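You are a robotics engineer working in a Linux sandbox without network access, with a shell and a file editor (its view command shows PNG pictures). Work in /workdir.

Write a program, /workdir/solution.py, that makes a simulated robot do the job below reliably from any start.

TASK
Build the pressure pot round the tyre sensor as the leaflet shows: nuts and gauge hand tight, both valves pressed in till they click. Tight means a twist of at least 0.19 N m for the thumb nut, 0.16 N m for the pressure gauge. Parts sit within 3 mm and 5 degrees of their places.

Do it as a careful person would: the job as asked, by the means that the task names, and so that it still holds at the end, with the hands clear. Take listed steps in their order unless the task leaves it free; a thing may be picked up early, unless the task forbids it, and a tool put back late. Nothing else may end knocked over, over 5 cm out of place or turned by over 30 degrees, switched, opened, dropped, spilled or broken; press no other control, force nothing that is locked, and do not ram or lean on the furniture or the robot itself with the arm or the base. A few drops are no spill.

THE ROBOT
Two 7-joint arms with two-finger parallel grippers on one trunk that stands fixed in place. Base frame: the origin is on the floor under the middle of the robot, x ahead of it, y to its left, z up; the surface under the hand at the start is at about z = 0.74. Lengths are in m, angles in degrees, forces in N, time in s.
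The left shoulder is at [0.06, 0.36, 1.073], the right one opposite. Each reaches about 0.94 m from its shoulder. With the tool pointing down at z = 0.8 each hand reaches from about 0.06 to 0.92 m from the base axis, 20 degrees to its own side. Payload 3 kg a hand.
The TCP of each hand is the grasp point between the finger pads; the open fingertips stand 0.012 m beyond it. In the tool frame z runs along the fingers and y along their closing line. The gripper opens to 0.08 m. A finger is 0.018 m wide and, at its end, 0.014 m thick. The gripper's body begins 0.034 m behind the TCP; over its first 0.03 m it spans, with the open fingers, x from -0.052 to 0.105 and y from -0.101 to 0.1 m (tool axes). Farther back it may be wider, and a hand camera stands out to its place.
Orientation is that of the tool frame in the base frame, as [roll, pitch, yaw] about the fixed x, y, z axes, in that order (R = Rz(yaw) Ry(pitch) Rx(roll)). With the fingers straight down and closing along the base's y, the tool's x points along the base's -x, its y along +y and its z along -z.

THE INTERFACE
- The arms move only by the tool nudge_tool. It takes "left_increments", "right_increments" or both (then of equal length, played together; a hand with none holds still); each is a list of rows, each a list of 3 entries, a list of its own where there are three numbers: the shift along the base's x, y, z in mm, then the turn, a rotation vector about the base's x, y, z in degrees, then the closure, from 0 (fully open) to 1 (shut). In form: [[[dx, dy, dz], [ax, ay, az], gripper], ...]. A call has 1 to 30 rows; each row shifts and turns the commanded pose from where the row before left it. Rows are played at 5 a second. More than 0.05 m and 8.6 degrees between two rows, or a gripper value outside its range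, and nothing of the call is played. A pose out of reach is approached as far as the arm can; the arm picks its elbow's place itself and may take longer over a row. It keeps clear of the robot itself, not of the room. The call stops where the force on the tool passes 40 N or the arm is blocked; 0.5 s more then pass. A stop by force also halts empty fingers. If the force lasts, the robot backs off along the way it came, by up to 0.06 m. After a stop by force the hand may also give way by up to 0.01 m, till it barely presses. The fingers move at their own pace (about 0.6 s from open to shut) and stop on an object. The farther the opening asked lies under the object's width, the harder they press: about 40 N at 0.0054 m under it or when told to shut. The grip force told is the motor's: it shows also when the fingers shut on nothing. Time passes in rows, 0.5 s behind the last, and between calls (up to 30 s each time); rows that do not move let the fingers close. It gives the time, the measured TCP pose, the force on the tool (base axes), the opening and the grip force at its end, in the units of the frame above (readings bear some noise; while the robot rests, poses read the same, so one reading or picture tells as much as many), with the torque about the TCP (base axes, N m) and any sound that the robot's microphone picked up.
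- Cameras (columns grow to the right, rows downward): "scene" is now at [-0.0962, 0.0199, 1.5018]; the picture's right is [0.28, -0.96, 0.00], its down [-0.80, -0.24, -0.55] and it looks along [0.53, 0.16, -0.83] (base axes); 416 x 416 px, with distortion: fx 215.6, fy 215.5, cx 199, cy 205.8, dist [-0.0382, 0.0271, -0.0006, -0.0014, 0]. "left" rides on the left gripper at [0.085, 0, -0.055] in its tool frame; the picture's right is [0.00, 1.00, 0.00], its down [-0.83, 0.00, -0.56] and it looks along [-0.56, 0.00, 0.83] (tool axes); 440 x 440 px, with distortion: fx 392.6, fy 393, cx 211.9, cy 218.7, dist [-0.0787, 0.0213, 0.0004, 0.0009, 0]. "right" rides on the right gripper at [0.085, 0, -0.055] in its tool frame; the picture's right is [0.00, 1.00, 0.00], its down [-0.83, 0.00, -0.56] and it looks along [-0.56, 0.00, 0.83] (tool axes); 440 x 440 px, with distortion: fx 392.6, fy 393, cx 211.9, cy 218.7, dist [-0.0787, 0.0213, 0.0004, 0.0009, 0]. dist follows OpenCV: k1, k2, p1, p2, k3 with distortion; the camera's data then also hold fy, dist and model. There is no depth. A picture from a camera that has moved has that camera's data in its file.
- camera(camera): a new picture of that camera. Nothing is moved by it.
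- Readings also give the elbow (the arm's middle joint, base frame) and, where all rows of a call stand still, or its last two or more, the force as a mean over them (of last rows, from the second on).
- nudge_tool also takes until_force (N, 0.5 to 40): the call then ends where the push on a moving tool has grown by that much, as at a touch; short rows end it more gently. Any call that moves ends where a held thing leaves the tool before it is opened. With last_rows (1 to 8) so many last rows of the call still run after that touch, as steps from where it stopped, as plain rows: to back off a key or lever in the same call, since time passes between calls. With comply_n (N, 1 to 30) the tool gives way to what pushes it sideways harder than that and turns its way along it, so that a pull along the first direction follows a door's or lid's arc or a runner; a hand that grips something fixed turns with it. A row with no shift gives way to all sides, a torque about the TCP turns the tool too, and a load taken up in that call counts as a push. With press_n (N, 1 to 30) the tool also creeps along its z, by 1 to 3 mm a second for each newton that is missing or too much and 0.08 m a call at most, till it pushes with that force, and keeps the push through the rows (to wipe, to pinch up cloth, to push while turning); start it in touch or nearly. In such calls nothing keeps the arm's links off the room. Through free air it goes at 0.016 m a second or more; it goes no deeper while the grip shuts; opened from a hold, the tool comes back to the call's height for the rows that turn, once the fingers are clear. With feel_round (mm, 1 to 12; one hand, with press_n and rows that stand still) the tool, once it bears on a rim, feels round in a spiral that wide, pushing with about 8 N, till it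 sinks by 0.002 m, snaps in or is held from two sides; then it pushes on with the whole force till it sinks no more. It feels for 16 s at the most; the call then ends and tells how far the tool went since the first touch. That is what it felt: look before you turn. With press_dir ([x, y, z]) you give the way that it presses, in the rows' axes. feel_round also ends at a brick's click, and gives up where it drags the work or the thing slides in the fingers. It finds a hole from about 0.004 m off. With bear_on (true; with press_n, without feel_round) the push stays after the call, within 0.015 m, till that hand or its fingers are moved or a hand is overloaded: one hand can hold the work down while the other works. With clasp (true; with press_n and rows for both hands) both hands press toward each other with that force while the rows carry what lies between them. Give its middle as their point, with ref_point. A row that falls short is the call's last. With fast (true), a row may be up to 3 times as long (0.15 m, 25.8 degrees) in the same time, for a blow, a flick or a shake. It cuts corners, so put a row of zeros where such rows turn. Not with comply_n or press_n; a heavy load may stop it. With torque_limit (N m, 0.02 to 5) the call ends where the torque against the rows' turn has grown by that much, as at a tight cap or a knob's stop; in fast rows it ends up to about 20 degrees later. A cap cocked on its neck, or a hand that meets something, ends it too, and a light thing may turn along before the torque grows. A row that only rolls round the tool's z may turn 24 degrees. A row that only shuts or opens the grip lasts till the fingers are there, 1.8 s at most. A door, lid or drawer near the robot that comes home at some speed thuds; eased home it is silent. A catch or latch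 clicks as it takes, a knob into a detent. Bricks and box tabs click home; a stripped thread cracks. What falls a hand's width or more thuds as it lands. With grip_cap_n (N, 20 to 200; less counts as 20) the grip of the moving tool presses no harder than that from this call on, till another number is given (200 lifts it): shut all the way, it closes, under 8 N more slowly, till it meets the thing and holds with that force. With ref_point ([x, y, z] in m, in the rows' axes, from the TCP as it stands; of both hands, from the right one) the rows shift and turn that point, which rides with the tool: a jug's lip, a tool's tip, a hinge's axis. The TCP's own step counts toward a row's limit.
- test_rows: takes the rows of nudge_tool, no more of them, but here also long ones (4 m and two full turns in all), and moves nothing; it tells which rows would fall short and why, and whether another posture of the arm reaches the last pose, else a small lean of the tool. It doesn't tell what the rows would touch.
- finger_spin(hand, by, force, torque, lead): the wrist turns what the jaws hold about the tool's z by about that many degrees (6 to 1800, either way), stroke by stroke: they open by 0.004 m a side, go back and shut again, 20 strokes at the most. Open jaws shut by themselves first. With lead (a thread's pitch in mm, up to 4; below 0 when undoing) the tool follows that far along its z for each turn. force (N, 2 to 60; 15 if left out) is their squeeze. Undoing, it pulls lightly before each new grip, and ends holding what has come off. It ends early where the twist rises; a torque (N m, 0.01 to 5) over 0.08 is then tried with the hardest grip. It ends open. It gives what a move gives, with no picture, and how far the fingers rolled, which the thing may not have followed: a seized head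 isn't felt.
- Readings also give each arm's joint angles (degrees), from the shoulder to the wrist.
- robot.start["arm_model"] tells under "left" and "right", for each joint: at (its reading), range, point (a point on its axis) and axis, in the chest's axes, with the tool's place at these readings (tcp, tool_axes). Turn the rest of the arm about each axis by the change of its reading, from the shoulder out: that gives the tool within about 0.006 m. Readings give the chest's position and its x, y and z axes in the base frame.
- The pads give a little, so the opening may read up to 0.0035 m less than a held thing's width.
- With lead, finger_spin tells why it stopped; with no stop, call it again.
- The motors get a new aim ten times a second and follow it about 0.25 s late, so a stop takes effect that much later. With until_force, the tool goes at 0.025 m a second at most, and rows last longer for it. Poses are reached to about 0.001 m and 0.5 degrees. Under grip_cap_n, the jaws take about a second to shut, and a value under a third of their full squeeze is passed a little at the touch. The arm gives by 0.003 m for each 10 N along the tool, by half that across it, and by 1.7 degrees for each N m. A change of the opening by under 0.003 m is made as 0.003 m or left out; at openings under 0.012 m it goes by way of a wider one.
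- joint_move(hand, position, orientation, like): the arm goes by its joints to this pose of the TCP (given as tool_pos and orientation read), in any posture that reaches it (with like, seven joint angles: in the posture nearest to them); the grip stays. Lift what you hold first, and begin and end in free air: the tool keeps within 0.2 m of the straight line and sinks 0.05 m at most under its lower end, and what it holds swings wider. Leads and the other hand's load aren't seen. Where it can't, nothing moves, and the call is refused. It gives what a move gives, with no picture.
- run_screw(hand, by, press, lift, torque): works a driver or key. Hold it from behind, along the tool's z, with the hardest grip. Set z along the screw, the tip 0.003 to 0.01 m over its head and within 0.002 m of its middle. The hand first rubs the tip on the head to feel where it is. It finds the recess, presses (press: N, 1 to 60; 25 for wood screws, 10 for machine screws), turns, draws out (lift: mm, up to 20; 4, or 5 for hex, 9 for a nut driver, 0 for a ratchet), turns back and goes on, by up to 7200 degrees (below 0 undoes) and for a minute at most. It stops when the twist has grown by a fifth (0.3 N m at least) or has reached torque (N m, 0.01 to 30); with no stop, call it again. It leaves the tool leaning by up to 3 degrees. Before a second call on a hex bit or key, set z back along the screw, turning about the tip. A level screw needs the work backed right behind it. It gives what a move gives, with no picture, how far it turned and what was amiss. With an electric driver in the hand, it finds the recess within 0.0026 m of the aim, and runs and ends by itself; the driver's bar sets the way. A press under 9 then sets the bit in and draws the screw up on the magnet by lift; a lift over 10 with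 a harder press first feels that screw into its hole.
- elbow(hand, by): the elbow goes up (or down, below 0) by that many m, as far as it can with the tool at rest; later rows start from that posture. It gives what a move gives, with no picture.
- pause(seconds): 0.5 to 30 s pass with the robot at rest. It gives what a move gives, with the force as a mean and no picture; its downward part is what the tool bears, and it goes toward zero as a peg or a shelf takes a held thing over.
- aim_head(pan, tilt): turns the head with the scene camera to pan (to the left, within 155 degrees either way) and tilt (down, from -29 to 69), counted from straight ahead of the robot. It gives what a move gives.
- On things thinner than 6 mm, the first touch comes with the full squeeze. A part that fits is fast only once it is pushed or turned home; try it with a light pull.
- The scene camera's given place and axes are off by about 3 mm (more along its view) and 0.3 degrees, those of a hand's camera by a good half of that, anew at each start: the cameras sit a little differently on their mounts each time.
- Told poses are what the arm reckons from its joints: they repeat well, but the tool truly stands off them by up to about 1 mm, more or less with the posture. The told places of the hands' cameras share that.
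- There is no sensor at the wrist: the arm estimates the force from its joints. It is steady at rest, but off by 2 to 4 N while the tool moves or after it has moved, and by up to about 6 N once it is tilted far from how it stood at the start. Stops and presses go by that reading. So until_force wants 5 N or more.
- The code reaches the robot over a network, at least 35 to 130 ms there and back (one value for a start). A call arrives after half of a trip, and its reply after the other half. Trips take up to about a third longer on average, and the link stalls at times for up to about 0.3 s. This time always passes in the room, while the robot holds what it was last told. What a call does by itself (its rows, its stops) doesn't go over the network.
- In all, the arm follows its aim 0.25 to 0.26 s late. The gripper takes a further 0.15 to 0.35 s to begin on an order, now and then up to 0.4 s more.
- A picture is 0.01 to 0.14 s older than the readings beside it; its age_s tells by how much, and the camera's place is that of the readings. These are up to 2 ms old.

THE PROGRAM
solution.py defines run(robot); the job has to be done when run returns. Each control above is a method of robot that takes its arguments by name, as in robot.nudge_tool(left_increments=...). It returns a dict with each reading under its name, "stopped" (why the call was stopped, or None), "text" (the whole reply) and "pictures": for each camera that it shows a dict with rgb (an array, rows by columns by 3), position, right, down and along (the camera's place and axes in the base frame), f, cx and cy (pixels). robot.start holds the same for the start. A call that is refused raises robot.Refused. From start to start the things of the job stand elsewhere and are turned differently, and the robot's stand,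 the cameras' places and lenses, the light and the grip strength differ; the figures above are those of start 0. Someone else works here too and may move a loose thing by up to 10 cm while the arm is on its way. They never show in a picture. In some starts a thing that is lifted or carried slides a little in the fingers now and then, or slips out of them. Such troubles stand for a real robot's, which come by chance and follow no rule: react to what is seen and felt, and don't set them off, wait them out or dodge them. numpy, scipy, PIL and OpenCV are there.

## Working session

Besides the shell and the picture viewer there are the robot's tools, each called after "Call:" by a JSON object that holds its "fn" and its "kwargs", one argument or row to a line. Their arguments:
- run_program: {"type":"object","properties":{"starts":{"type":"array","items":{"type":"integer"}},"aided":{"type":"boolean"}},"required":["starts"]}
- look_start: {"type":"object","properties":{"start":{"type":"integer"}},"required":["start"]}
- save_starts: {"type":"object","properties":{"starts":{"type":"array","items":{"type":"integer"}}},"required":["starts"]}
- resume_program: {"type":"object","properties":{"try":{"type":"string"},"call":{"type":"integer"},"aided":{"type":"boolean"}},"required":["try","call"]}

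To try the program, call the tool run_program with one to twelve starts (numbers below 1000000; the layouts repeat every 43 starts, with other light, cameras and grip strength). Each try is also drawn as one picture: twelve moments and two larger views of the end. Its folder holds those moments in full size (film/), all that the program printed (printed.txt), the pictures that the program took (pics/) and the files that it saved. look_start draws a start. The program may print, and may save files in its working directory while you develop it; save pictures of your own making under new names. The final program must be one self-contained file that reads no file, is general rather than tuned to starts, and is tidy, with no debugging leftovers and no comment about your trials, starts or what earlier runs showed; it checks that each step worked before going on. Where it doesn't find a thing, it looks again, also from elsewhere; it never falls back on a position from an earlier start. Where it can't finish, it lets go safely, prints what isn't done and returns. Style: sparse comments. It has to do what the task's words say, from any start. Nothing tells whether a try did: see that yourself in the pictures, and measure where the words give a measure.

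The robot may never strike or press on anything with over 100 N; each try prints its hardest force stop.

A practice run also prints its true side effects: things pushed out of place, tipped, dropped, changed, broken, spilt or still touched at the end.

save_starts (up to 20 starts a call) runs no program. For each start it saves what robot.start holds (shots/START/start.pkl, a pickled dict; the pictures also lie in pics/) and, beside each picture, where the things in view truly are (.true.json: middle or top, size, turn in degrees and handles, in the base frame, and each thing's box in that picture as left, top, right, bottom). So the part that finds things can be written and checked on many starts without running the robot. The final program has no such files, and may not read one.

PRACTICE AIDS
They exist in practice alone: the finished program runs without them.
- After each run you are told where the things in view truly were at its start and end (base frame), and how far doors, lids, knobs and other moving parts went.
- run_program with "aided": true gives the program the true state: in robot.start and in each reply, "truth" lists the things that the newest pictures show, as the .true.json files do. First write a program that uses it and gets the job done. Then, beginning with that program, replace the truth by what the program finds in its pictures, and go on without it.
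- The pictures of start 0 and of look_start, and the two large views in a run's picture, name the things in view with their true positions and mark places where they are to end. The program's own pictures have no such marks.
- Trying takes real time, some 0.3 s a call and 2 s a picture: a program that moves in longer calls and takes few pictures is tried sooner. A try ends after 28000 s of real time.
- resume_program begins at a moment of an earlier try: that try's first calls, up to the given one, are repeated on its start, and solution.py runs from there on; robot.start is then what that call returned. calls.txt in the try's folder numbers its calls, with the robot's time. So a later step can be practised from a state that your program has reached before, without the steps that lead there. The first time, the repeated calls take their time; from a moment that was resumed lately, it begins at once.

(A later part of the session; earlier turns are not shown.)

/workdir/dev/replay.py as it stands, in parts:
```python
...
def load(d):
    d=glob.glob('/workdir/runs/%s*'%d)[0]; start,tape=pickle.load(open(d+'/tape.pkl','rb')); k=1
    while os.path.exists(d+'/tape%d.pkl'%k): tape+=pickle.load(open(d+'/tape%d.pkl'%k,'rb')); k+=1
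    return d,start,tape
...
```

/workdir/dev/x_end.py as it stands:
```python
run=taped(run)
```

```bash
cd /workdir; ls runs/032_start45 | head -80; grep -v "^ *[0-9]* roll" runs/032_start45/printed.txt | tail -90; grep roll runs/032_start45/printed.txt | head -12
```

```text
00_105.jpg
00_83.jpg
00_84.jpg
00_lean.jpg
01_189.jpg
01_190.jpg
01_204.jpg
01_lean.jpg
02_270.jpg
02_271.jpg
02_in.jpg
03_340.jpg
03_341.jpg
03_347.jpg
03_in.jpg
04_405.jpg
04_406.jpg
04_414.jpg
04_in.jpg
05_452.jpg
05_453.jpg
05_459.jpg
05_in.jpg
06_500.jpg
06_501.jpg
06_503.jpg
06_in.jpg
07_799.jpg
07_801.jpg
07_in.jpg
08_845.jpg
08_846.jpg
08_in.jpg
09_885.jpg
09_886.jpg
09_in.jpg
10_943.jpg
10_945.jpg
calls.txt
film
film.png
k00_step.pkl
k01_step.pkl
k02_step.pkl
k03_step.pkl
k04_step.pkl
k05_step.pkl
k06_step.pkl
k07_step.pkl
k08_step.pkl
k09_step.pkl
k10_step.pkl
pics
printed.txt
solution.py
 459 lower False [0.1, 0.2, 4.1] [-1.1, 0.8, -0.6]
 459 grip 0.76 [-0.0, 0.0, 0.0, 0.1, -0.0, 0.0] 6.0
 459 base 0.65 [-0.0, 0.2, -0.1, -0.1, 0.0, 0.0]
 462 lower True [-0.2, 0.4, 0.6] [-0.8, 1.1, 0.4]
 472 base 0.78 [-0.1, 0.0, 0.3, -0.0, -0.0, 0.0]
 472 inspect 0.72 [0.5, -0.2, 0.3, 0.1, 0.1, -0.0]
 472 STEP 6 lid
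 497 fetched right 1.5 open 31.2 [0.0, 0.0, 24.0, 0.0, 180.0, 0.0]
 500 grip 0.53 [-0.2, 0.0, -0.4, -0.0, 0.1, -0.1] 31.2
 500 base 0.87 [-0.7, -0.1, -0.3, 0.0, -0.0, -0.0]
 501 grip 0.53 [0.0, 0.0, -0.1, 0.1, 0.1, -0.1] 31.2
 503 grip 0.52 [0.0, -0.0, -0.0, 0.0, 0.0, -0.0] 31.2
 508 lower False [-0.0, 0.8, 20.3] [-0.9, 0.1, -0.7]
 510 lower False [-0.1, 0.6, 1.3] [-1.9, 0.1, 4.4]
 521 base 0.65 [-0.1, 0.2, 1.0, -0.1, -0.1, -0.1]
 521 inspect 0.7 [0.1, -0.0, 0.2, -0.0, -0.1, -0.4]
 521 STEP 7 washer
the washer has been moved
 541 elbow 46.3 [16.0, 39.0, 22.0, 106.0, -21.0, 40.0, -69.0] [23.0, 37.0, 15.0, 107.0, -13.0, 38.0, -74.0] [0.4, 1.5, 0.6, 0.3, 0.4, -0.1]
the washer has been moved
the washer has been moved
the washer has been moved
the washer has been moved
the washer has been moved
 599 elbow 28.5 [14.0, 38.0, 24.0, 107.0, -16.0, 38.0, -75.0] [23.0, 36.0, 15.0, 108.0, -6.0, 37.0, -81.0] [0.3, -0.3, 0.3, 0.2, 0.1, 0.4]
the washer has been moved
the washer has been moved
washer: the washer could not be picked up
 611 TROUBLE fetch < bring < fit_on_rods < see_through
 616 base 0.69 [0.7, 0.4, -0.5, -0.1, 0.1, 0.2]
the washer has been moved
the washer has been moved
the washer has been moved
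the washer has been moved
the washer has been moved
 671 elbow 34.0 [14.0, 39.0, 24.0, 105.0, -16.0, 42.0, -104.0] [22.0, 37.0, 15.0, 105.0, -7.0, 41.0, -110.0] [-2.1, 0.8, 0.8, 0.0, 0.2, 0.3]
the washer has been moved
the washer has been moved
the washer has been moved
washer: the washer could not be picked up
 692 TROUBLE fetch < bring < fit_on_rods < see_through
 697 base 0.69 [0.1, -0.5, 0.3, -0.1, -0.1, -0.1]
the washer has been moved
the washer has been moved
the washer has been moved
the washer has been moved
the washer has been moved
the washer has been moved
 767 elbow 31.8 [17.0, 38.0, 22.0, 105.0, -13.0, 42.0, -105.0] [22.0, 37.0, 15.0, 105.0, -7.0, 41.0, -110.0] [-4.1, 0.8, 1.6, -0.0, 0.1, -0.0]
the washer has been moved
 786 fetched left 3.2 open 16.6 [0.0, 0.0, 12.6, 0.0, 180.0, 0.0]
washer: the washer could not be picked up
 786 TROUBLE fetch < bring < fit_on_rods < see_through
 793 base 0.69 [-0.2, 0.5, 0.3, 0.1, 0.1, -0.0]
 799 grip 0.66 [-0.4, 1.2, -0.9, 6.6, -0.5, -0.0] 16.6
 799 base 0.71 [0.2, 0.0, -0.9, 0.1, 0.0, -0.2]
 801 grip 0.67 [-0.1, 0.1, 0.1, 1.2, 0.3, -0.0] 16.6
 801 base 0.69 [-0.0, -0.2, -0.0, 0.0, 0.0, 0.0]
 805 lower False [0.1, -0.0, 12.5] [-0.9, -0.5, 0.9]
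 806 lower False [0.3, -0.1, 3.9] [-2.0, 0.1, 6.4]
 817 base 0.69 [0.0, -0.3, 0.5, 0.1, -0.0, 0.2]
 817 inspect 0.64 [-0.4, 0.6, -0.1, 1.8, 2.0, 0.0]
 817 STEP 8 washer
 842 fetched right 3.3 open 15.6 [0.0, 0.0, 12.6, 0.0, 180.0, 0.0]
 845 grip 0.74 [-1.6, 0.2, -1.0, 1.5, 1.3, -0.0] 15.6
 845 base 0.67 [-0.4, -0.8, -0.3, -0.0, -0.1, -0.3]
 846 grip 0.71 [-0.2, -0.0, 0.2, 0.1, -0.1, 0.0] 15.6
 846 base 0.66 [-0.3, 0.1, 0.0, -0.0, -0.0, 0.0]
 852 lower False [0.8, 0.2, 11.3] [-1.0, 2.8, 1.8]
 853 lower False [0.7, 0.3, 2.7] [-0.9, 2.5, 2.1]
 863 base 0.69 [-0.2, 0.4, -0.0, 0.1, 0.1, 0.2]
 863 inspect 0.67 [-0.2, 0.1, 0.5, -0.1, -1.1, -0.0]
 863 STEP 9 washer
 866 elbow 27.4 [33.0, 57.0, 27.0, 59.0, -19.0, 69.0, -94.0] [41.0, 55.0, 12.0, 60.0, -6.0, 67.0, -99.0] [-2.1, -0.2, 0.6, 0.0, 0.2, 0.2]
 882 fetched right 2.9 open 15.6 [0.0, 0.0, 12.6, 0.0, 180.0, 0.0]
 885 grip 0.62 [0.5, 0.3, -0.6, 1.8, -2.5, -0.0] 15.6
 885 base 0.56 [0.9, -0.2, 0.1, 0.1, -0.0, -0.2]
 886 grip 0.54 [0.3, 0.1, 0.3, 0.7, -2.9, -0.0] 15.6
 886 base 0.53 [0.0, 0.1, 0.1, 0.0, -0.0, 0.0]
 891 lower False [0.7, 0.2, 11.9] [-1.3, 2.2, 2.9]
 893 lower False [0.7, 0.5, 2.4] [-1.1, 2.6, 3.1]
 902 base 0.6 [-0.6, 0.2, -0.2, -0.1, 0.1, 0.2]
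 902 inspect 0.6 [-0.3, 0.1, 0.7, 1.7, -0.1, 0.0]
 902 STEP 10 nut
 934 fetched left 3.4 open 25.0 [0.0, 0.0, 17.0, 0.0, 180.0, 0.0]
 943 grip 0.57 [-0.7, -0.1, -0.5, -0.4, -0.9, -0.0] 25.0
 943 base 0.63 [1.9, 0.7, 1.5, -0.0, -0.0, -0.1]
 945 grip 0.53 [-0.1, -0.1, 0.1, -0.3, 0.1, -0.0] 25.0
 945 base 0.62 [-0.3, -0.1, 0.1, -0.0, 0.0, -0.1]
 948 lower True [0.3, 0.7, 5.8] [-4.8, 0.8, 0.7]
 950 roll [2.6, -3.7, 6.0] [1.1, 8.3, 5.4] 24.8
 950 roll [2.2, -3.8, 6.1] [0.2, 7.1, 6.2] 24.8
 951 roll [2.2, -3.7, 6.1] [0.5, 7.3, 5.9] 24.8
 952 roll [2.1, -3.6, 6.0] [0.5, 7.1, 5.6] 24.8
 953 roll [2.0, -3.6, 6.1] [0.8, 7.1, 5.4] 24.8
 954 roll [2.0, -3.6, 6.1] [0.5, 6.8, 5.6] 24.8
 955 roll [1.9, -3.5, 6.1] [0.7, 6.6, 5.6] 24.8
 956 roll [1.9, -3.5, 6.1] [0.9, 6.4, 5.3] 24.8
 957 roll [1.8, -3.5, 6.0] [0.9, 6.1, 5.3] 24.8
 957 roll [1.8, -3.4, 6.0] [0.5, 6.1, 5.6] 24.8
 958 roll [1.7, -3.4, 6.0] [0.9, 6.0, 5.3] 24.8
 959 roll [1.7, -3.4, 6.0] [1.1, 5.8, 5.2] 24.8
```

```bash
cd /workdir; ls runs/032_start45/*.pkl; cat dev/tp.py; for s in 44 48 51; do echo == $s; head -c 5200 runs/032_start$s/printed.txt | cut -c1-150; done
```

```text
runs/032_start45/k00_step.pkl
runs/032_start45/k01_step.pkl
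runs/032_start45/k02_step.pkl
runs/032_start45/k03_step.pkl
runs/032_start45/k04_step.pkl
runs/032_start45/k05_step.pkl
runs/032_start45/k06_step.pkl
runs/032_start45/k07_step.pkl
runs/032_start45/k08_step.pkl
runs/032_start45/k09_step.pkl
runs/032_start45/k10_step.pkl
"tp.py RUN t0 t1: the calls between two times"
import sys
from replay import *
d,start,tape=load(sys.argv[1]); t=0
K=('time_s','left_','right_','left j','right j','chest','head pan')
for n,k,r in tape:
    if isinstance(r,str): print(t,n,'REFUSED',r[:200]); continue
    t=r.get('time_s',t)
    if float(sys.argv[2])<=t<=float(sys.argv[3]):
        h='left' if 'left_increments' in k or k.get('hand')=='left' or k.get('camera')=='left' else 'right'; rows=k.get(h+'_increments')
        o={a:b for a,b in k.items() if 'incr' not in a}
        if n=='camera': print(t,n,h); continue
        print(t,n[:6],h[0],rows and (len(rows),np.round(np.sum([x[0] for x in rows],0),1).tolist(),np.round(np.sum([x[1] for x in rows],0)).tolist(),round(80-80*rows[-1][2],1)),o or '',np.round(np.array(r[h+'_tool_pos'])*1e3,1).tolist(),'F',r[h+'_force'],'Tz',r[h+'_torque'][2],'w',round(r[h+'_grip_width']*1e3,1),r[h+'_grasp_force'],' | '.join(l[:260] for l in r['text'].split('\n') if not l.startswith(K) and not l.startswith('stops so')))
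== 44
  51 STEP 0 safety valve
  78 fetched right 3.5 open 18.6 [7.0, 0.0, 32.7, -0.0, -111.0, -0.0]
  85 jump [38.0, -3.0, -5.0, 136.0, 109.0, 41.0, 47.0] [39.0, -3.0, -6.0, 136.0, 109.0, 41.0, 47.0] [-0.5, -0.2, 0.1, 0.3, 0.1, -0.1] 
  87 grip 0.77 [-1.0, -0.0, 0.3, -0.0, -0.8, -0.0] 18.6
  87 base 0.84 [-0.9, 0.0, 1.1, 0.0, 0.1, 0.2]
  88 grip 0.76 [-0.2, -0.0, 0.1, -0.0, -0.1, -0.0] 18.6
  88 base 0.84 [-0.3, -0.0, 0.0, -0.0, 0.0, 0.0]
  94 lower True [-0.6, 0.3, 8.6] [0.3, 2.0, 0.0]
 111 feel the right tool went since the first touch: [0.0003, 0.0017, -0.0062]
 111 grip 0.74 [2.7, -0.0, 1.0, -0.0, -5.8, -0.0] 18.3
 111 depth 3.4
 128 short [3.1, 0.7, 2.7, 0.8, -0.3, 0.0] None
 129 base 0.74 [0.8, 0.6, -0.8, 0.0, -0.1, 0.0]
 129 lean 0.66 [1.0, 1.7, 0.0] [0.2, -0.1, 5.5, -1.0, -3.1, 0.0]
 137 touch [0.9, 1.6, 7.4] [-0.4, 0.7, -0.6]
 144 heard snap
 144 push 3 16.7 6 [0.2, 0.4, 1.7] [-1.2, -0.3, 15.7]
 147 STEP 1 filler valve
 181 fetched right 8.0 open 16.7 [7.0, 0.0, 26.2, -0.0, -111.0, -0.0]
 190 jump [0.0, 29.0, 59.0, 112.0, -110.0, 66.0, -61.0] [-2.0, 31.0, 63.0, 112.0, -111.0, 68.0, -62.0] [0.1, -0.0, -0.0, 0.3, -0.0, -0.0] 
 192 grip 0.66 [0.5, -0.0, -0.7, -0.0, -0.1, -0.1] 16.7
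 192 base 0.8 [-0.0, -0.4, 0.6, 0.1, -0.0, 0.0]
 193 grip 0.66 [0.3, -0.0, -0.2, -0.0, 0.1, -0.0] 16.7
 193 base 0.81 [-0.3, 0.1, 0.2, 0.0, 0.0, -0.0]
 197 lower True [-0.8, -0.2, 9.7] [-1.1, -0.5, 0.8]
 203 feel the right tool went since the first touch: [0.0002, 0.0004, -0.0036] | stopped in row 1 (right hand): it sank and bears again, or is held fr
 203 grip 0.66 [0.2, 0.0, -0.0, -0.0, -0.4, -0.1] 16.4
 203 depth 5.8
 214 base 0.77 [0.5, -0.2, -0.5, 0.0, -0.1, -0.0]
 214 lean 0.77 [2.0, 0.0, 0.0] [-0.1, -0.0, 5.7, 0.1, -2.3, -0.0]
 222 touch [1.9, -0.1, 6.3] [-0.3, 0.7, 1.4]
 228 heard snap
 228 push 3 17.0 6 [0.2, -0.8, 1.4] [0.2, 0.3, 13.6]
 231 STEP 2 sensor
 234 elbow 68.5 [22.0, 44.0, 26.0, 89.0, -23.0, 51.0, -94.0] [29.0, 43.0, 17.0, 90.0, -15.0, 50.0, -98.0] [0.9, -0.1, -0.4, 0.2, -0.0, -0.3]
 257 fetched left 5.6 open 66.0 [7.5, 0.0, 19.0, 180.0, -0.0, 0.0]
 263 grip 0.48 [-0.0, -0.0, 0.0, -0.2, 0.0, 0.0] 66.0
 263 base 0.57 [0.7, 0.7, 0.1, 0.1, -0.1, -0.2]
 264 grip 0.46 [0.2, -0.1, -0.1, -0.3, -0.2, 0.1] 66.0
 264 base 0.57 [0.0, 0.1, 0.3, 0.1, -0.1, -0.0]
 271 lower False [-0.3, 0.1, 0.5] [-2.4, -1.0, 0.9]
 297 base 0.74 [-0.5, -0.0, -0.9, -0.1, 0.2, 0.1]
 297 inspect 0.73 [0.6, 0.4, 0.4, 0.1, -0.0, -0.1]
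 297 STEP 3 seal
 318 fetched left 4.2 open 5.9 [0.0, 52.4, 13.5, 0.0, 180.0, 0.0]
 323 short [2.8, -2.3, 1.5, 0.1, -0.0, 0.1] None
 323 grip 0.76 [-0.0, 0.7, -0.6, 0.3, -0.5, -0.0] 5.9
 323 base 0.66 [0.4, 0.2, 0.5, 0.0, 0.0, -0.0]
 325 grip 0.76 [0.1, 0.0, -0.1, 0.0, 0.0, 0.0] 5.9
 325 base 0.64 [-0.1, 0.1, -0.2, 0.0, 0.0, -0.0]
 332 lower False [0.4, -0.2, 15.3] [-0.5, 0.5, -1.2]
 332 grip 0.73 [-0.0, -0.0, 0.0, -0.1, 0.0, -0.0] 5.9
 332 base 0.68 [0.0, -0.0, -0.1, -0.0, 0.0, -0.1]
 337 lower False [0.8, 0.6, 9.9] [-2.4, 1.8, 4.8]
 349 base 0.75 [-0.6, -0.5, -0.1, -0.0, 0.2, 0.1]
 349 inspect 0.72 [-0.0, 0.4, 0.5, 0.3, -0.1, -0.0]
 349 STEP 4 tube
 371 fetched left 2.0 open 6.5 [0.0, 51.4, 54.0, 0.0, 180.0, 0.0]
 374 grip 0.44 [-0.6, 0.5, -0.1, 0.1, -0.2, -0.2] 6.5
 374 base 0.64 [-0.5, 0.1, 0.2, -0.0, 0.0, -0.1]
 375 grip 0.43 [0.0, 0.1, -0.1, 0.0, 0.1, 0.0] 6.5
 375 base 0.62 [-0.2, 0.0, -0.0, -0.0, 0.0, 0.0]
 382 lower False [-0.1, -0.3, 7.5] [-1.1, -0.2, -2.5]
 382 grip 0.47 [-0.1, -0.1, 0.3, -0.2, 0.1, -0.0] 6.5
 382 base 0.55 [0.5, -0.1, -0.4, -0.1, 0.1, 0.1]
 389 lower True [-0.2, 0.3, 0.3] [-1.4, 1.3, 1.2]
 398 base 0.68 [0.0, -0.1, 0.2, 0.0, -0.1, -0.1]
 398 inspect 0.51 [-0.9, 0.9, 0.6, 0.0, 0.4, 0.0]
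 398 STEP 5 seal
 418 fetched left 0.5 open 6.2 [0.0, 52.4, 13.5, 0.0, 180.0, 0.0]
 422 grip 0.77 [-0.7, 0.6, -0.0, -0.0, 0.0, -0.3] 6.2
 422 base 0.59 [0.0, 0.2, -0.0, -0.0, 0.0, 0.2]
 423 grip 0.78 [0.0, 0.0, -0.1, -0.1, -0.0, -0.0] 6.2
 423 base 0.57 [-0.2, -0.1, 0.2, -0.0, 0.0, -0.1]
 429 lower False [0.4, 0.4, 3.3] [-1.2, 0.6, 0.7]
 429 grip 0.71 [-0.1, -0.0, 0.1, -0.1, -0.0, -0.0] 6.2
 429 base 0.55 [0.1, -0.2, -0.1, -0.0, 0.0, 0.0]
 435 lower True [-0.2, -0.2, 0.3] [-1.0, 1.8, 0.6]
 444 base 0.72 [-0.1, 0.2, 0.0, 0.1, -0.1, -0.1]
 444 inspect 0.74 [-0.2, 0.2, 0.3, 0.0, -0.0, -0.0]
 444 STEP 6 lid
 471 fetched right 1.2 open 31.6 [0.0, 0.0, 24.0, 46.6, -173.9, -0.0]
 473 elbow 27.2 [5.0, 48.0, 18.0, 87.0, -18.0, 47.0, -120.0] [14.0, 47.0, 7.0, 88.0, -7.0, 46.0, -126.0] [-2.2, -0.4, -0.4, -0.2, -0.2, 0.2]
 476 grip 0.58 [0.1, 0.1, -0.7, 0.3, 0.4, -0.2] 31.6
 476 base 0.73 [-0.2, 0.1, -0.1, -0.0, -0.1, 0.3]
 477 grip 0.59 [0.0, 0.0, -0.0, 0.0, 0.0, 0.0] 31.6
 478 grip 0.6 [-0.0, -0.0, 0.0, -0.0, 0.0, -0.0] 31.6
 484 lower False [-0.2, 0.2, 20.2] [-0.9, -0.1, -1.4]
 486 lower False [0.0, 0.4, 1.3] [-0.5, -1.3, 2.9]
 496 base 0.62 [0.5, -0.6, 0.5, -0.1, -0.3, -0.1]
 496 inspect 0.68 [0.2, 0.2, 0.0, -0.1, -0.2, 0.1]
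 496 STEP 7 washer
 515 fetched right 2.7 open 15.8 [0.0, 0.0, 11.3, 0.0, 180.0, 0.0]
 518 grip 0.58 [-2.1, -1.1, -1.6, -4.2, -0.7, -0.0] 15.8
 518 base 0.65 [0.3, -0.8, 0.4, -0.2, -0.1, -0.3]
 519 grip 0.61 [-0.1, -0.6, 0.0, -5.5, 
== 48
  46 STEP 0 safety valve
  73 fetched right 6.5 open 18.5 [7.3, 0.0, 31.8, -0.0, -104.0, -0.0]
  82 jump [-10.0, -25.0, 69.0, 146.0, -77.0, 51.0, -47.0] [-12.0, -26.0, 70.0, 146.0, -76.0, 49.0, -47.0] [0.3, -0.3, 0.6, 0.0, -0.1, -0.1] 
  84 grip 0.77 [-1.1, 0.0, 0.2, -0.2, -0.1, -0.8] 18.5
  84 base 0.81 [-0.6, 0.3, -0.5, 0.0, 0.1, 0.1]
  85 grip 0.78 [-0.1, -0.0, 0.1, -0.1, 0.2, -0.3] 18.5
  85 base 0.81 [-0.3, 0.6, 0.5, 0.0, 0.0, 0.0]
  88 lower True [-0.2, 0.0, 8.5] [0.3, -0.8, 2.0]
  96 feel the right tool went since the first touch: [-0.0007, 0.0021, -0.0044] | stopped in row 1 (right hand): it sank and bears again, or is held f
  96 grip 0.56 [1.6, -0.2, -0.3, -0.2, -0.2, -0.9] 18.5
  96 depth 5.7
 103 elbow 56.7 [-94.0, -35.0, 156.0, 133.0, -92.0, 62.0, -14.0] [39.0, 35.0, 23.0, 134.0, -106.0, 85.0, -17.0] [-0.5, -0.4, 0.5, 0.0, 0.1, 0.0]
 108 base 0.71 [-0.9, 0.2, -1.1, 0.1, -0.0, -0.0]
 108 lean 0.61 [-0.3, 2.9, 0.0] [0.1, 0.2, 5.8, 4.5, 1.4, 0.0]
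 115 touch [0.5, 2.9, 8.2] [1.7, -0.2, 0.1]
 121 heard snap
 121 push 3 17.9 6 [-0.3, 0.2, 1.9] [-1.8, 0.9, 15.3]
 124 STEP 1 filler valve
 139 restage inf 11.0 [492.6, -331.6, 758.6, 121.3, 12.6, -120.8]
 175 elbow 90.0 [-164.0, 51.0, 153.0, 156.0, -22.0, 73.0, 6.0] [-7.0, -45.0, -7.0, 157.0, -6.0, 68.0, -10.0] [2.7, 0.2, -0.3, 0.1, -0.1, 0.1]
 209 restage inf 9.0 [418.1, -167.6, 759.1, -24.1, 88.8, 23.6]
 246 jump [-9.0, -59.0, -8.0, 164.0, -8.0, 75.0, -11.0] [-8.0, -59.0, -9.0, 164.0, -8.0, 75.0, -11.0] [0.1, -0.7, 0.4, 0.0, -0.0, -0.0] 
 248 elbow 42.3 [7.0, -47.0, -20.0, 156.0, -15.0, 70.0, -1.0] [1.0, -46.0, -14.0, 157.0, -11.0, 69.0, -5.0] [-2.4, 0.3, 0.8, 0.0, -0.0, 0.2]
 299 fetched right 7.2 open 16.8 [7.0, 0.0, 26.2, -0.0, -111.0, -0.0]
 307 jump [10.0, 6.0, 48.0, 129.0, -98.0, 55.0, -52.0] [5.0, 6.0, 53.0, 129.0, -98.0, 56.0, -52.0] [-0.2, -0.2, -0.2, 0.1, -0.1, 0.1] 
 309 grip 0.63 [-0.3, -0.0, -1.3, 0.0, 0.7, 0.0] 16.8
 309 base 0.76 [1.1, 0.1, 1.5, 0.1, 0.1, 0.0]
 310 grip 0.61 [0.2, -0.0, -0.2, 0.0, -0.0, 0.0] 16.8
 310 base 0.78 [-0.1, 0.4, 0.2, 0.1, 0.0, 0.1]
 315 lower True [-0.8, 0.0, 9.8] [0.0, -0.6, 0.8]
 322 feel the right tool went since the first touch: [0.0, 0.0003, -0.0038] | stopped in row 1 (right hand): it sank and bears again, or is held from 
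 322 grip 0.6 [0.1, -0.0, -0.0, -0.1, -0.3, -0.2] 16.8
 322 depth 5.8
 330 base 0.62 [-0.2, -0.1, -1.0, -0.0, -0.1, -0.1]
 330 lean 0.71 [1.9, 0.4, 0.0] [0.1, -0.0, 5.4, 0.5, -2.4, 0.0]
 338 touch [2.0, 0.7, 7.1] [1.7, -1.4, 0.9]
 343 heard snap
 343 push 2 16.7 6 [0.2, -0.4, 2.1] [2.5, -1.0, 11.1]
 346 STEP 2 sensor
 349 elbow 66.6 [17.0, 32.0, 30.0, 113.0, -24.0, 41.0, -88.0] [30.0, 29.0, 16.0, 114.0, -12.0, 39.0, -96.0] [-0.2, 0.3, -0.2, -0.0, 0.3, 0.4]
 358 short [3.7, 0.3, -2.2, -0.0, 0.1, 0.0] None
 374 fetched left 5.3 open 66.0 [6.0, 0.0, 19.0, 0.0, 180.0, 0.0]
 378 grip 0.76 [0.1, 0.1, -0.6, 0.3, 1.2, 0.2] 66.0
 378 base 0.66 [0.6, -0.6, -0.0, -0.1, 0.0, 0.0]
 379 grip 0.74 [-0.1, 0.0, 0.0, 0.1, -0.1, 0.0] 66.0
 379 base 0.66 [0.1, 0.3, 0.2, -0.0, 0.0, 0.1]
 384 lower False [-0.1, 0.2, 1.1] [1.4, 0.0, 1.7]
 393 base 0.72 [-0.5, 0.4, 0.4, -0.0, -0.0, 0.0]
 393 inspect 0.75 [-0.4, 0.1, 1.2, 0.5, 0.5, 0.1]
 393 STEP 3 seal
 415 fetched left 4.3 open 7.3 [0.0, 52.4, 13.5, 180.0, -0.0, 0.0]
 422 grip 0.86 [0.7, -0.4, -1.1, 0.4, -0.4, -0.3] 7.3
 422 base 0.72 [0.8, -0.6, -0.1, 0.0, 0.0, -0.1]
 423 grip 0.87 [0.1, -0.0, -0.1, 0.0, 0.1, -0.0] 7.3
 423 base 0.71 [-0.5, 0.3, -0.2, 0.0, 0.0, -0.0]
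 431 lower False [0.8, 0.5, 13.8] [-0.4, 0.4, 0.3]
 431 grip 0.73 [-0.1, -0.0, -0.1, 0.7, 0.5, 0.0] 7.3
 431 base 0.64 [0.5, -0.4, -0.1, -0.1, -0.0, 0.1]
 435 lower True [0.2, -0.6, 11.1] [0.7, 0.6, 1.2]
 446 base 0.74 [-0.1, 0.5, 0.5, 0.1, -0.1, -0.0]
 446 inspect 0.76 [0.2, -0.1, 0.4, -0.3, 0.1, -0.0]
 446 STEP 4 tube
 465 fetched left 2.1 open 6.3 [0.0, 51.4, 54.0, 0.0, 180.0, 0.0]
 470 grip 0.57 [0.7, 0.4, -0.2, -0.1, -0.3, 0.3] 5.9
 470 base 0.71 [0.3, -0.4, -0.0, 0.0, -0.0, 0.0]
 471 grip 0.56 [-0.0, 0.0, -0.1, 0.0, 0.0, -0.0] 5.9
 471 base 0.71 [0.2, 0.1, 0.2, 0.0, -0.0, -0.0]
 478 lower False [0.1, -0.3, 8.3] [2.1, 0.0, -0.4]
 478 grip 0.63 [0.1, -0.1, 0.0, -0.1, 0.0, 0.0] 5.9
 478 base 0.65 [-0.1, 0.1, -0.4, 0.1, 0.0, 0.2]
 482 lower True [0.0, 0.1, 0.8] [0.9, 0.6, 1.2]
 490 base 0.67 [-1.1, -0.1, -0.3, 0.0, 0.1, -0.3]
 490 inspect 0.53 [-0.7, 1.0, 0.4, 0.3, -0.2, -0.0]
 490 STEP 5 seal
 497 elbow 25.7 [29.0, 23.0, -30.0, 130.0, -87.0, 7.0, -61.0] [15.0, 21.0, -16.0, 131.0, -90.0, 12.0, -62.0] [0.7, -1.1, 0.2, -0.0, 0.3, -0.2]
 512 fetched left 0.6 open 5.9 [0.0, 52.4, 13.5, 0.0, 180.0, 0.0]
 516 grip 0.8 [0.3, 0.5, -0.6, 0.1, -0.0, 0.1] 5.9
 516 base 0.63 [0.9, 0.7, 1.1, -0.0, -0.2, 0.2]
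 517 grip 0.8 [0.1, 0.0, -0.1, -0.0, 0.1, 0.0] 5.9
 517 base 0.65 [0.3, 0.1, 0.1, 0.1, -0.1, -0.1]
 522 lower False [-0.2, -0.4, 4.1] [0.8, -0.6, 1.2]
 522 grip 0.81 [-0.1, -0.1, 0.2, -0.1, -0.2, -0.1] 5.9
 522 base 0.65 [-0.3, -0.0, 0.3, 0.1, -0.0, -0.0]
 527 lower False [-0.2, 0.7, -0.8] [0.0, 0.9, 4.3]
 536 base 0.64 [-0.1, -0.1, -1.7, -0.1, 0.1, 0.0]
 536 inspect 0.63 [-1.4, 2.1, -0.2,
== 51
  50 STEP 0 safety valve
  78 fetched right 3.9 open 18.5 [7.0, 0.0, 32.7, -0.0, -111.0, -0.0]
  86 jump [7.0, -0.0, 25.0, 133.0, 108.0, 42.0, 49.0] [20.0, -1.0, 12.0, 133.0, 108.0, 41.0, 48.0] [-0.1, 0.2, 0.9, 0.3, -0.1, 0.0] 
  88 grip 0.77 [-0.7, -0.1, -0.0, -0.2, -1.1, -0.5] 18.5
  88 base 0.83 [-1.2, -0.7, -0.1, -0.1, -0.1, -0.1]
  89 grip 0.75 [-0.1, -0.0, 0.1, -0.1, -0.2, -0.2] 18.5
  89 base 0.84 [0.1, -0.1, 0.0, -0.1, 0.0, 0.0]
  95 lower True [0.2, 0.1, 8.6] [-3.4, -0.1, 0.7]
 112 feel the right tool went since the first touch: [-0.0001, 0.0014, -0.0075]
 112 grip 0.27 [1.6, 0.2, 0.8, -0.1, -1.6, -0.3] 18.5
 112 depth 1.7
 116 short [-2.6, -2.2, 1.4, -0.6, 0.1, 0.2] None
 129 base 0.75 [-0.2, 0.6, -0.7, 0.1, -0.0, 0.2]
 129 lean 0.68 [0.6, 2.3, 0.0] [0.2, -0.1, 5.1, -0.1, -4.0, 0.0]
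 137 touch [2.0, 2.0, 6.9] [0.2, -1.0, 0.5]
 144 heard snap
 144 push 4 16.6 6 [0.5, 0.1, 1.6] [3.0, -1.9, 17.3]
 147 STEP 1 filler valve
 169 short [2.9, -2.3, -2.7, 0.0, 0.3, -0.6] None
 191 fetched right 7.7 open 16.4 [7.0, 0.0, 26.2, -0.0, -111.0, -0.0]
 198 jump [37.0, 21.0, 26.0, 108.0, -87.0, 73.0, -57.0] [36.0, 21.0, 27.0, 108.0, -87.0, 74.0, -57.0] [-0.1, 0.0, 0.2, 0.2, -0.1, 0.2] 
 201 grip 0.63 [0.2, -0.0, -0.8, 0.0, 1.7, -0.0] 16.8
 201 base 0.78 [0.0, -0.3, 0.5, 0.2, 0.1, -0.2]
 202 grip 0.64 [0.3, -0.0, -0.2, 0.0, 0.3, 0.0] 16.8
 202 base 0.79 [-0.2, 0.2, 0.1, 0.1, 0.1, -0.0]
 207 lower True [-0.8, -0.2, 10.6] [0.3, 0.3, 0.1]
 212 feel the right tool went since the first touch: [-0.0005, 0.0, -0.0038] | stopped in row 1 (right hand): it sank and bears again, or is held from
 212 grip 0.63 [0.2, 0.0, -0.2, 0.0, 0.2, 0.1] 16.8
 212 depth 6.8
 220 base 0.83 [0.5, -0.0, -0.4, 0.0, -0.1, 0.1]
 220 lean 0.8 [1.2, -0.8, 0.0] [-0.1, -0.0, 5.6, -0.5, -1.6, 0.0]
 227 touch [0.9, 0.3, 6.5] [-0.1, 0.6, 2.2]
 233 heard snap
 233 push 3 17.4 6 [0.3, -0.0, 1.4] [0.2, -1.7, 15.2]
 236 STEP 2 sensor
 239 elbow 34.6 [25.0, 46.0, 22.0, 85.0, -20.0, 53.0, -97.0] [32.0, 45.0, 13.0, 85.0, -12.0, 51.0, -101.0] [0.6, 1.0, 0.3, -0.1, -0.1, -0.2]
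 261 fetched left 5.1 open 66.1 [6.0, 0.0, 19.0, 0.0, 180.0, 0.0]
 265 grip 0.72 [0.3, 0.1, -0.1, 0.0, 1.5, -0.1] 66.1
 265 base 0.55 [0.9, 0.5, 0.2, -0.0, -0.0, -0.0]
 266 grip 0.69 [-0.1, 0.0, 0.0, 0.0, 0.0, -0.1] 66.1
 266 base 0.57 [-0.1, -0.1, 0.3, -0.0, 0.0, -0.0]
 271 lower False [0.3, -0.2, 1.4] [-1.8, 0.1, -1.8]
 280 base 0.71 [0.0, 0.1, -0.2, 0.0, -0.1, -0.0]
 280 inspect 0.67 [0.6, -0.5, 0.5, -0.2, 0.1, -0.1]
 280 STEP 3 seal
 303 fetched left 4.2 open 5.9 [0.0, 52.4, 13.5, 180.0, -0.0, 0.0]
 309 grip 0.78 [0.5, -0.5, 0.1, 0.1, 0.5, -0.2] 5.9
 309 base 0.66 [-0.6, -0.2, -0.4, -0.0, 0.0, -0.0]
 310 short [-1.9, -2.4, 2.0, -0.2, 0.1, -0.0] None
 311 grip 0.81 [-0.0, 0.0, 0.0, 0.1, -0.1, 0.0] 5.9
 311 base 0.66 [0.4, 0.1, 0.2, -0.0, -0.0, 0.0]
 319 lower False [-0.1, -0.1, 14.7] [-1.5, -1.2, 0.2]
 319 grip 0.49 [0.7, -0.3, 0.8, 0.3, -4.1, -0.1] 5.9
 319 base 0.53 [0.3, 1.0, 0.2, -0.0, 0.0, 0.4]
 324 lower True [0.5, 0.2, 9.7] [-1.6, -0.7, 0.7]
 335 base 0.69 [-0.1, -0.6, 0.0, 0.0, -0.1, -0.4]
 335 inspect 0.69 [-0.2, 0.2, 0.4, 0.3, 0.3, -0.0]
 335 STEP 4 tube
 355 fetched left 2.0 open 5.6 [0.0, 51.4, 54.0, 0.0, 180.0, 0.0]
 358 grip 0.39 [0.1, 0.4, -0.6, -0.1, -0.3, 0.1] 5.6
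 358 base 0.61 [-0.1, -0.1, 0.3, 0.0, 0.0, 0.0]
 359 grip 0.37 [0.0, -0.0, 0.0, 0.0, 0.0, 0.0] 5.6
 359 base 0.6 [-0.2, 0.3, 0.0, 0.0, 0.0, -0.0]
 367 lower False [0.3, 0.3, 10.6] [-0.6, -1.2, -1.6]
 367 grip 0.47 [-0.0, 0.1, -0.1, -0.0, 0.1, 0.0] 5.6
 367 base 0.56 [0.2, -0.5, 0.1, -0.0, 0.1, 0.1]
 373 lower False [0.5, -0.4, 0.3] [-2.9, -0.1, 3.3]
 383 base 0.67 [0.0, 0.2, -0.1, 0.0, -0.1, -0.1]
 383 inspect 0.44 [0.6, 0.8, 0.6, 0.1, 0.0, 0.0]
 383 STEP 5 seal
 403 fetched left 0.5 open 6.3 [0.0, 52.4, 13.5, 0.0, 180.0, 0.0]
 408 grip 0.7 [-1.0, 0.5, -0.5, -0.2, 0.6, -0.4] 6.3
 408 base 0.55 [0.3, 0.2, 0.1, 0.0, -0.0, 0.1]
 410 grip 0.7 [0.1, 0.0, -0.2, 0.0, 0.2, 0.1] 6.3
 410 base 0.55 [0.2, 0.2, 0.1, 0.0, -0.0, -0.0]
 415 lower False [-0.8, -0.1, 4.4] [0.5, -2.7, -0.7]
 415 grip 0.66 [-0.2, -0.1, 0.1, -0.7, 0.3, -0.1] 6.3
 415 base 0.55 [-0.2, -0.2, -0.0, 0.0, -0.0, 0.1]
 419 lower False [-0.4, 0.3, 0.4] [-0.8, -1.6, 3.9]
 428 base 0.61 [-0.1, 0.0, -0.3, -0.1, -0.0, -0.1]
 428 inspect 0.62 [-2.2, -0.9, 0.2, 0.0, -0.3, 0.0]
 428 STEP 6 lid
 454 fetched right 1.2 open 31.5 [0.0, 0.0, 24.0, 46.6, -173.9, -0.0]
 458 short [5.3, -6.8, 2.9, -0.5, 0.0, -4.3] None
 459 short [5.7, -5.0, 2.2, -0.5, 0.0, -2.9] None
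 460 short [5.9, -4.2, 1.5, -0.2, -0.0, -2.3] None
lid: the right hand did not get there: None
 460 TROUBLE follow < travel < bring < fit_on_rods < see_through
lid: the right hand cannot be lifted from there
 460 TROUBLE swing_over < travel < look < two_views < check_base
lid: the right hand cannot be lifted from there
 460 TROUBLE swing_over < travel < look < two_views < check_base
lid: the right hand cannot be lifted from there
 460 TROUBLE swing_over < travel < look < two_views < check_base
lid: the right hand cannot be lifted from there
 460 TROUBLE swing_over < travel < look < two_views < check_base
lid: the right hand cannot be lifted from t
```

```bash
cd /workdir; head -62 runs/032_start45/printed.txt | cut -c1-150; sed -n 1,3p runs/032_start45/calls.txt; grep -n "9[45][0-9]\.[0-9] s\| 9[45][0-9]" runs/032_start45/calls.txt | head -20 | cut -c1-220
```

```text
  46 STEP 0 safety valve
  72 fetched right 4.2 open 18.4 [7.0, 0.0, 32.7, -0.0, -111.0, -0.0]
  81 jump [20.0, 3.0, 28.0, 129.0, 120.0, 31.0, 43.0] [31.0, 2.0, 16.0, 129.0, 120.0, 32.0, 43.0] [-0.1, -0.1, -0.5, 0.2, 0.0, -0.2] 
  83 grip 0.73 [-1.4, -0.0, -0.5, -0.2, -0.3, -0.5] 18.4
  83 base 0.77 [-1.6, -1.2, -0.3, -0.1, 0.1, -0.0]
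  84 grip 0.71 [-0.2, -0.1, 0.2, -0.1, -0.0, -0.3] 18.4
  84 base 0.78 [0.2, 0.1, 0.0, -0.1, 0.1, 0.0]
  88 lower True [-0.0, 0.4, 8.6] [-3.2, -2.1, 4.1]
 105 feel the right tool went since the first touch: [0.0005, -0.0026, -0.0055]
 105 grip 0.59 [3.0, 0.2, -0.5, -0.2, -2.6, -0.6] 18.0
 105 depth 5.6
 121 base 0.62 [0.0, 0.1, -0.0, 0.0, -0.1, 0.1]
 121 lean 0.53 [1.4, -1.4, 0.0] [-0.0, -0.0, 5.0, -2.6, 1.7, 0.0]
 129 touch [1.9, -1.2, 7.1] [-0.6, -0.2, 1.2]
 136 heard snap
 136 push 3 16.3 6 [0.4, 0.2, 1.2] [0.5, -1.5, 14.7]
 139 STEP 1 filler valve
 160 short [-0.9, 0.5, -3.4, 0.3, -0.1, 0.1] None
 181 fetched right 8.2 open 16.4 [7.0, 0.0, 26.2, -0.0, -111.0, -0.0]
 187 jump [53.0, 22.0, 17.0, 104.0, -90.0, 64.0, -60.0] [52.0, 22.0, 18.0, 105.0, -91.0, 64.0, -59.0] [0.4, -0.6, -0.7, -0.4, 0.1, -0.0] 
 189 grip 0.55 [-0.5, 0.0, 0.0, -0.0, -1.4, -0.0] 16.4
 189 base 0.75 [-0.0, 0.0, -0.0, 0.1, 0.1, -0.0]
 190 grip 0.49 [0.1, -0.1, 0.3, -0.0, -2.2, -0.2] 16.4
 190 base 0.76 [0.1, 0.1, 0.0, 0.0, 0.1, 0.0]
 195 lower True [0.1, -0.2, 11.6] [-1.9, -1.2, 3.4]
 204 feel the right tool went since the first touch: [-0.0006, -0.0012, -0.005] | stopped in row 1 (right hand): it sank and bears again, or is held f
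 204 grip 0.54 [-0.2, -0.0, 0.4, -0.1, -0.2, -0.2] 16.4
 204 depth 5.1
 212 base 0.74 [-0.2, 0.3, -0.2, 0.0, -0.1, -0.0]
 212 lean 0.71 [-1.1, -2.5, 0.0] [-0.1, -0.0, 5.3, -3.1, 1.5, 0.0]
 220 touch [-0.8, -2.3, 6.6] [-0.2, -0.9, 2.4]
 228 heard snap
 228 push 4 20.1 6 [0.8, -0.7, 1.8] [-0.8, -3.4, 18.5]
 231 STEP 2 sensor
 234 elbow 25.3 [39.0, 51.0, 18.0, 75.0, -17.0, 57.0, -89.0] [44.0, 50.0, 12.0, 75.0, -11.0, 56.0, -92.0] [0.1, -0.3, -0.6, -0.0, -0.1, -0.1]
 261 fetched left 5.2 open 66.0 [7.5, 0.0, 19.0, 180.0, -0.0, 0.0]
 270 grip 0.47 [0.4, -0.2, 0.6, -0.2, -0.0, 0.0] 66.0
 270 base 0.6 [1.5, 0.7, 0.3, -0.0, 0.0, 0.0]
 271 grip 0.44 [-0.1, -0.1, 0.1, 0.0, -0.2, 0.1] 66.0
 271 base 0.6 [-0.1, 0.1, 0.6, 0.0, -0.1, -0.0]
 277 lower True [-0.2, -0.9, 4.2] [-1.3, 0.8, -0.3]
 284 feel the left tool went since the first touch: [-0.0013, -0.0003, -0.0042] | stopped in row 1 (left hand): it sank and bears again, or is held fr
 295 jump [4.0, -6.0, 32.0, 129.0, -34.0, 65.0, -67.0] [-3.0, -7.0, 38.0, 129.0, -34.0, 64.0, -68.0] [0.1, 0.3, 0.4, 0.1, 0.1, -0.2] 
 299 base 0.59 [-0.2, -0.5, -0.6, -0.1, 0.1, -0.1]
 299 inspect 0.62 [-0.5, -0.2, 0.5, 0.6, 0.3, 0.4]
 299 STEP 3 seal
 303 elbow 25.9 [-12.0, 26.0, 31.0, 116.0, -16.0, 47.0, -152.0] [9.0, 23.0, 9.0, 116.0, -3.0, 46.0, -160.0] [-0.3, 0.1, -1.1, -0.1, -0.2, 0.2]
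 326 short [4.0, 0.6, 0.6, -0.1, -0.0, -0.3] None
 336 fetched left 3.9 open 6.2 [0.0, 52.4, 13.5, 0.0, 180.0, 0.0]
 340 grip 0.78 [0.4, 0.6, -0.1, -0.0, -0.3, 0.2] 6.2
 340 base 0.72 [0.3, 0.1, 0.5, -0.0, -0.1, 0.2]
 341 grip 0.79 [0.0, -0.0, -0.1, -0.1, 0.0, 0.0] 6.2
 341 base 0.72 [0.1, -0.1, 0.2, 0.0, -0.0, 0.0]
 347 lower False [0.1, 0.1, 15.1] [-0.5, 0.4, -0.6]
 347 grip 0.75 [-0.0, 0.0, 0.0, 0.0, -0.1, -0.0] 6.2
 347 base 0.76 [0.1, 0.4, -0.6, -0.0, 0.0, -0.1]
 352 lower True [-0.1, 0.4, 10.1] [-0.3, 0.9, -0.2]
 364 base 0.76 [-0.5, -0.2, 0.1, -0.0, 0.1, -0.0]
 364 inspect 0.65 [-0.4, 0.0, 0.4, -0.2, -0.4, -0.0]
 364 STEP 4 tube
the tube has been moved
 400 fetched left 1.7 open 6.0 [0.0, 51.4, 54.0, 180.0, -0.0, 0.0]
1 2.6 s nudge_tool
2 4.1 s nudge_tool
3 5.2 s aim_head
607:607 941.6 s nudge_tool
608:608 943.6 s nudge_tool
609:609 943.8 s camera
610:610 945.0 s nudge_tool
611:611 945.1 s camera
612:612 946.3 s nudge_tool
613:613 948.8 s nudge_tool
614:614 950.0 s nudge_tool
615:615 950.8 s nudge_tool
616:616 951.7 s nudge_tool
617:617 952.6 s nudge_tool
618:618 953.5 s nudge_tool
619:619 954.4 s nudge_tool
620:620 955.3 s nudge_tool
621:621 956.2 s nudge_tool
622:622 957.0 s nudge_tool
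623:623 957.9 s nudge_tool
624:624 958.8 s nudge_tool
625:625 959.7 s nudge_tool
1730:1730 1940.0 s nudge_tool
```

```bash
cd /workdir/dev; cat replay.py res.py cv.py pv.py mj.py; python3 - <<'E'
import pickle,numpy as np
d=pickle.load(open('../runs/032_start45/k10_step.pkl','rb'))
for h in('left','right'):
    m=d['arm_model'][h]; print(h,m['at'],m['range'],np.round(m['axis'],2).tolist(),np.round(m['tool_axes'],2).tolist())
E
ls ../runs/032_start45/pics | tail -5
```

```text
"replay a recorded run offline"
import pickle,sys,os,glob,numpy as np
class End(BaseException): pass
def load(d):
    d=glob.glob('/workdir/runs/%s*'%d)[0]; start,tape=pickle.load(open(d+'/tape.pkl','rb')); k=1
    while os.path.exists(d+'/tape%d.pkl'%k): tape+=pickle.load(open(d+'/tape%d.pkl'%k,'rb')); k+=1
    return d,start,tape
class Replay:
    offline=1
    class Refused(Exception): pass
    def __init__(s,d,stop): s.d,s.start,s.tape=load(d); s.k=0; s.stop=stop
    def __getattr__(s,name):
        def f(**k):
            if s.k>=len(s.tape) or s.tape[s.k][2].__class__ is dict and s.tape[s.k][2].get('time_s',0)>s.stop: raise End('tape ended')
            n,a,r=s.tape[s.k]; s.k+=1
            if n!=name: raise End(f'diverged at {s.k}: {name} vs {n}')
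            if isinstance(r,str): raise s.Refused(r)
            return r
        return f
def replay(d,own=True,patch=None,stop=1e9):
    "returns (globals, frames' locals at the point where it ended)"
    R=Replay(d,stop); g={}; f=R.d+'/solution.py' if own else '/workdir/solution.py'; exec(compile(open(f).read(),f,'exec'),g)
    if patch: patch(g)
    os.makedirs('/tmp/replay',exist_ok=True); os.chdir('/tmp/replay'); L={}
    try: g['run'](R)
    except BaseException as e:
        tb=e.__traceback__; print('ended:',repr(e),'at call',R.k)
        while tb: L[tb.tb_frame.f_code.co_name]=tb.tb_frame.f_locals; tb=tb.tb_next
    return g,L
"res.py RUNDIR KEEP [code]: build a program that resumes from a kept state; prints the call number"
import sys,glob,pickle,os
d=glob.glob('/workdir/runs/%s*'%sys.argv[1])[0]; f='%s/%s.pkl'%(d,sys.argv[2]); k=pickle.load(open(f,'rb'))
code=sys.argv[3] if len(sys.argv)>3 else 'j.build()'
if code.endswith('.py'): code=open('/workdir/dev/'+code).read()
open('/workdir/dev/x_res.py','w').write("def run(robot):\n    j=restore(robot,Builder,%r); w=j.world\n"%f+''.join('    '+l+'\n' for l in code.split('\n')))
os.system('python3 /workdir/dev/build.py x_dev.py x_res.py x_end.py')
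print('try',os.path.basename(d),'call',k['calls'],'time',k['time'],[l.strip() for l in open(d+'/calls.txt') if l.split()[0]==str(k['calls'])])
"all hand views of a run from its tape, with the kept mounts (current sources)"
from data import *
from replay import load
import glob
def hand_views(run):
    d,start,tape=load(run); ks=sorted(glob.glob(d+'/k*.pkl')); k=pickle.load(open(ks[0],'rb')); st=start; out=[]
    arms={h:NS(mount=a[0],tint=a[1],name=h) for h,a in zip(('right','left'),k['arms'])}
    for n,a,r in tape:
        if isinstance(r,str): continue
        if 'time_s' in r: st=r
        if n=='camera' and a['camera']!='scene' and 'time_s' in st:
            h=a['camera']; arms[h].opening=1000*st[h+'_grip_width']; v=View(r['pictures'][h],arms[h]); v.time=st['time_s']; out.append(v)
    return out
def at(V,*ts): return [min(V,key=lambda v:abs(v.time-t)) for t in ts]
def kept(run,name): return pickle.load(open(glob.glob('/workdir/runs/%s*'%run)[0]+'/'+name+'.pkl','rb'))
"pv.py RUN t...: the hand pictures taken at these times -> v/m.jpg"
import sys,cv2
from replay import *
def pics(run):
    d,start,tape=load(run); t=start.get('time_s',0); out=[]
    for n,k,r in tape:
        if isinstance(r,str): continue
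        t=r.get('time_s',t)
        if n=='camera': out.append((t,np.asarray(r['pictures'][k['camera']]['rgb'],np.uint8)))
    return out
if __name__=='__main__':
    P=pics(sys.argv[1]); L=[]; n=len(sys.argv)-2; c=1 if n==1 else 2 if n<=4 else 3; s={1:1100,2:720,3:500}[c]
    for a in sys.argv[2:]:
        t,im=min(P,key=lambda p:abs(p[0]-float(a))); im=cv2.resize(im[...,::-1],(s,s),interpolation=cv2.INTER_CUBIC); im=np.clip((im/255.)**.75*255,0,255).astype(np.uint8); cv2.putText(im,str(t),(5,18),0,.6,(0,255,255),2); L.append(im)
    while len(L)%c: L.append(L[0]*0)
    cv2.imwrite('/workdir/v/m.jpg',np.vstack([np.hstack(L[k:k+c]) for k in range(0,len(L),c)]))
"mj.py RUN name...: montage of snaps -> v/m.jpg"
import sys,glob,cv2,numpy as np
d=glob.glob('/workdir/runs/%s*'%sys.argv[1])[0]; L=[]
n=len(sys.argv)-2; c=1 if n==1 else 2 if n<=4 else 3; s={1:880,2:660,3:500}[c]
for f in sys.argv[2:]:
    im=cv2.imread(d+'/'+f+('' if '.' in f else '.jpg')); im=cv2.resize(im,(s,s),interpolation=cv2.INTER_AREA); cv2.putText(im,f,(5,18),0,.6,(0,255,255),2); L.append(im)
while len(L)%c: L.append(L[0]*0)
cv2.imwrite('/workdir/v/m.jpg',np.vstack([np.hstack(L[k:k+c]) for k in range(0,len(L),c)]))
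left [1.46, -26.65, -0.39, 148.8, -0.24, 57.88, 1.27] [[-164.0, 164.0], [-99.0, 99.0], [-164.0, 164.0], [6.0, 174.0], [-164.0, 164.0], [-33.0, 179.0], [-209.0, 119.0]] [[0.0, 0.0, -1.0], [0.03, 1.0, 0.0], [0.45, -0.01, -0.89], [0.02, 1.0, -0.0], [-0.85, 0.02, 0.53], [0.02, 1.0, 0.0], [0.0, -0.0, 1.0]] [[-1.0, -0.0, 0.0], [-0.0, 1.0, 0.0], [-0.0, 0.0, -1.0]]
right [19.72, 7.75, 4.79, 115.54, -0.78, 56.74, 24.86] [[-164.0, 164.0], [-99.0, 99.0], [-164.0, 164.0], [6.0, 174.0], [-164.0, 164.0], [-33.0, 179.0], [-209.0, 119.0]] [[0.0, 0.0, 1.0], [-0.34, 0.94, 0.0], [0.13, 0.05, 0.99], [-0.41, 0.91, 0.01], [0.76, 0.35, -0.55], [-0.42, 0.91, -0.0], [0.0, -0.0, -1.0]] [[-1.0, -0.0, 0.0], [-0.0, 1.0, -0.0], [0.0, -0.0, -1.0]]
651_left.png
661_left.json
661_left.png
663_left.json
663_left.png
```

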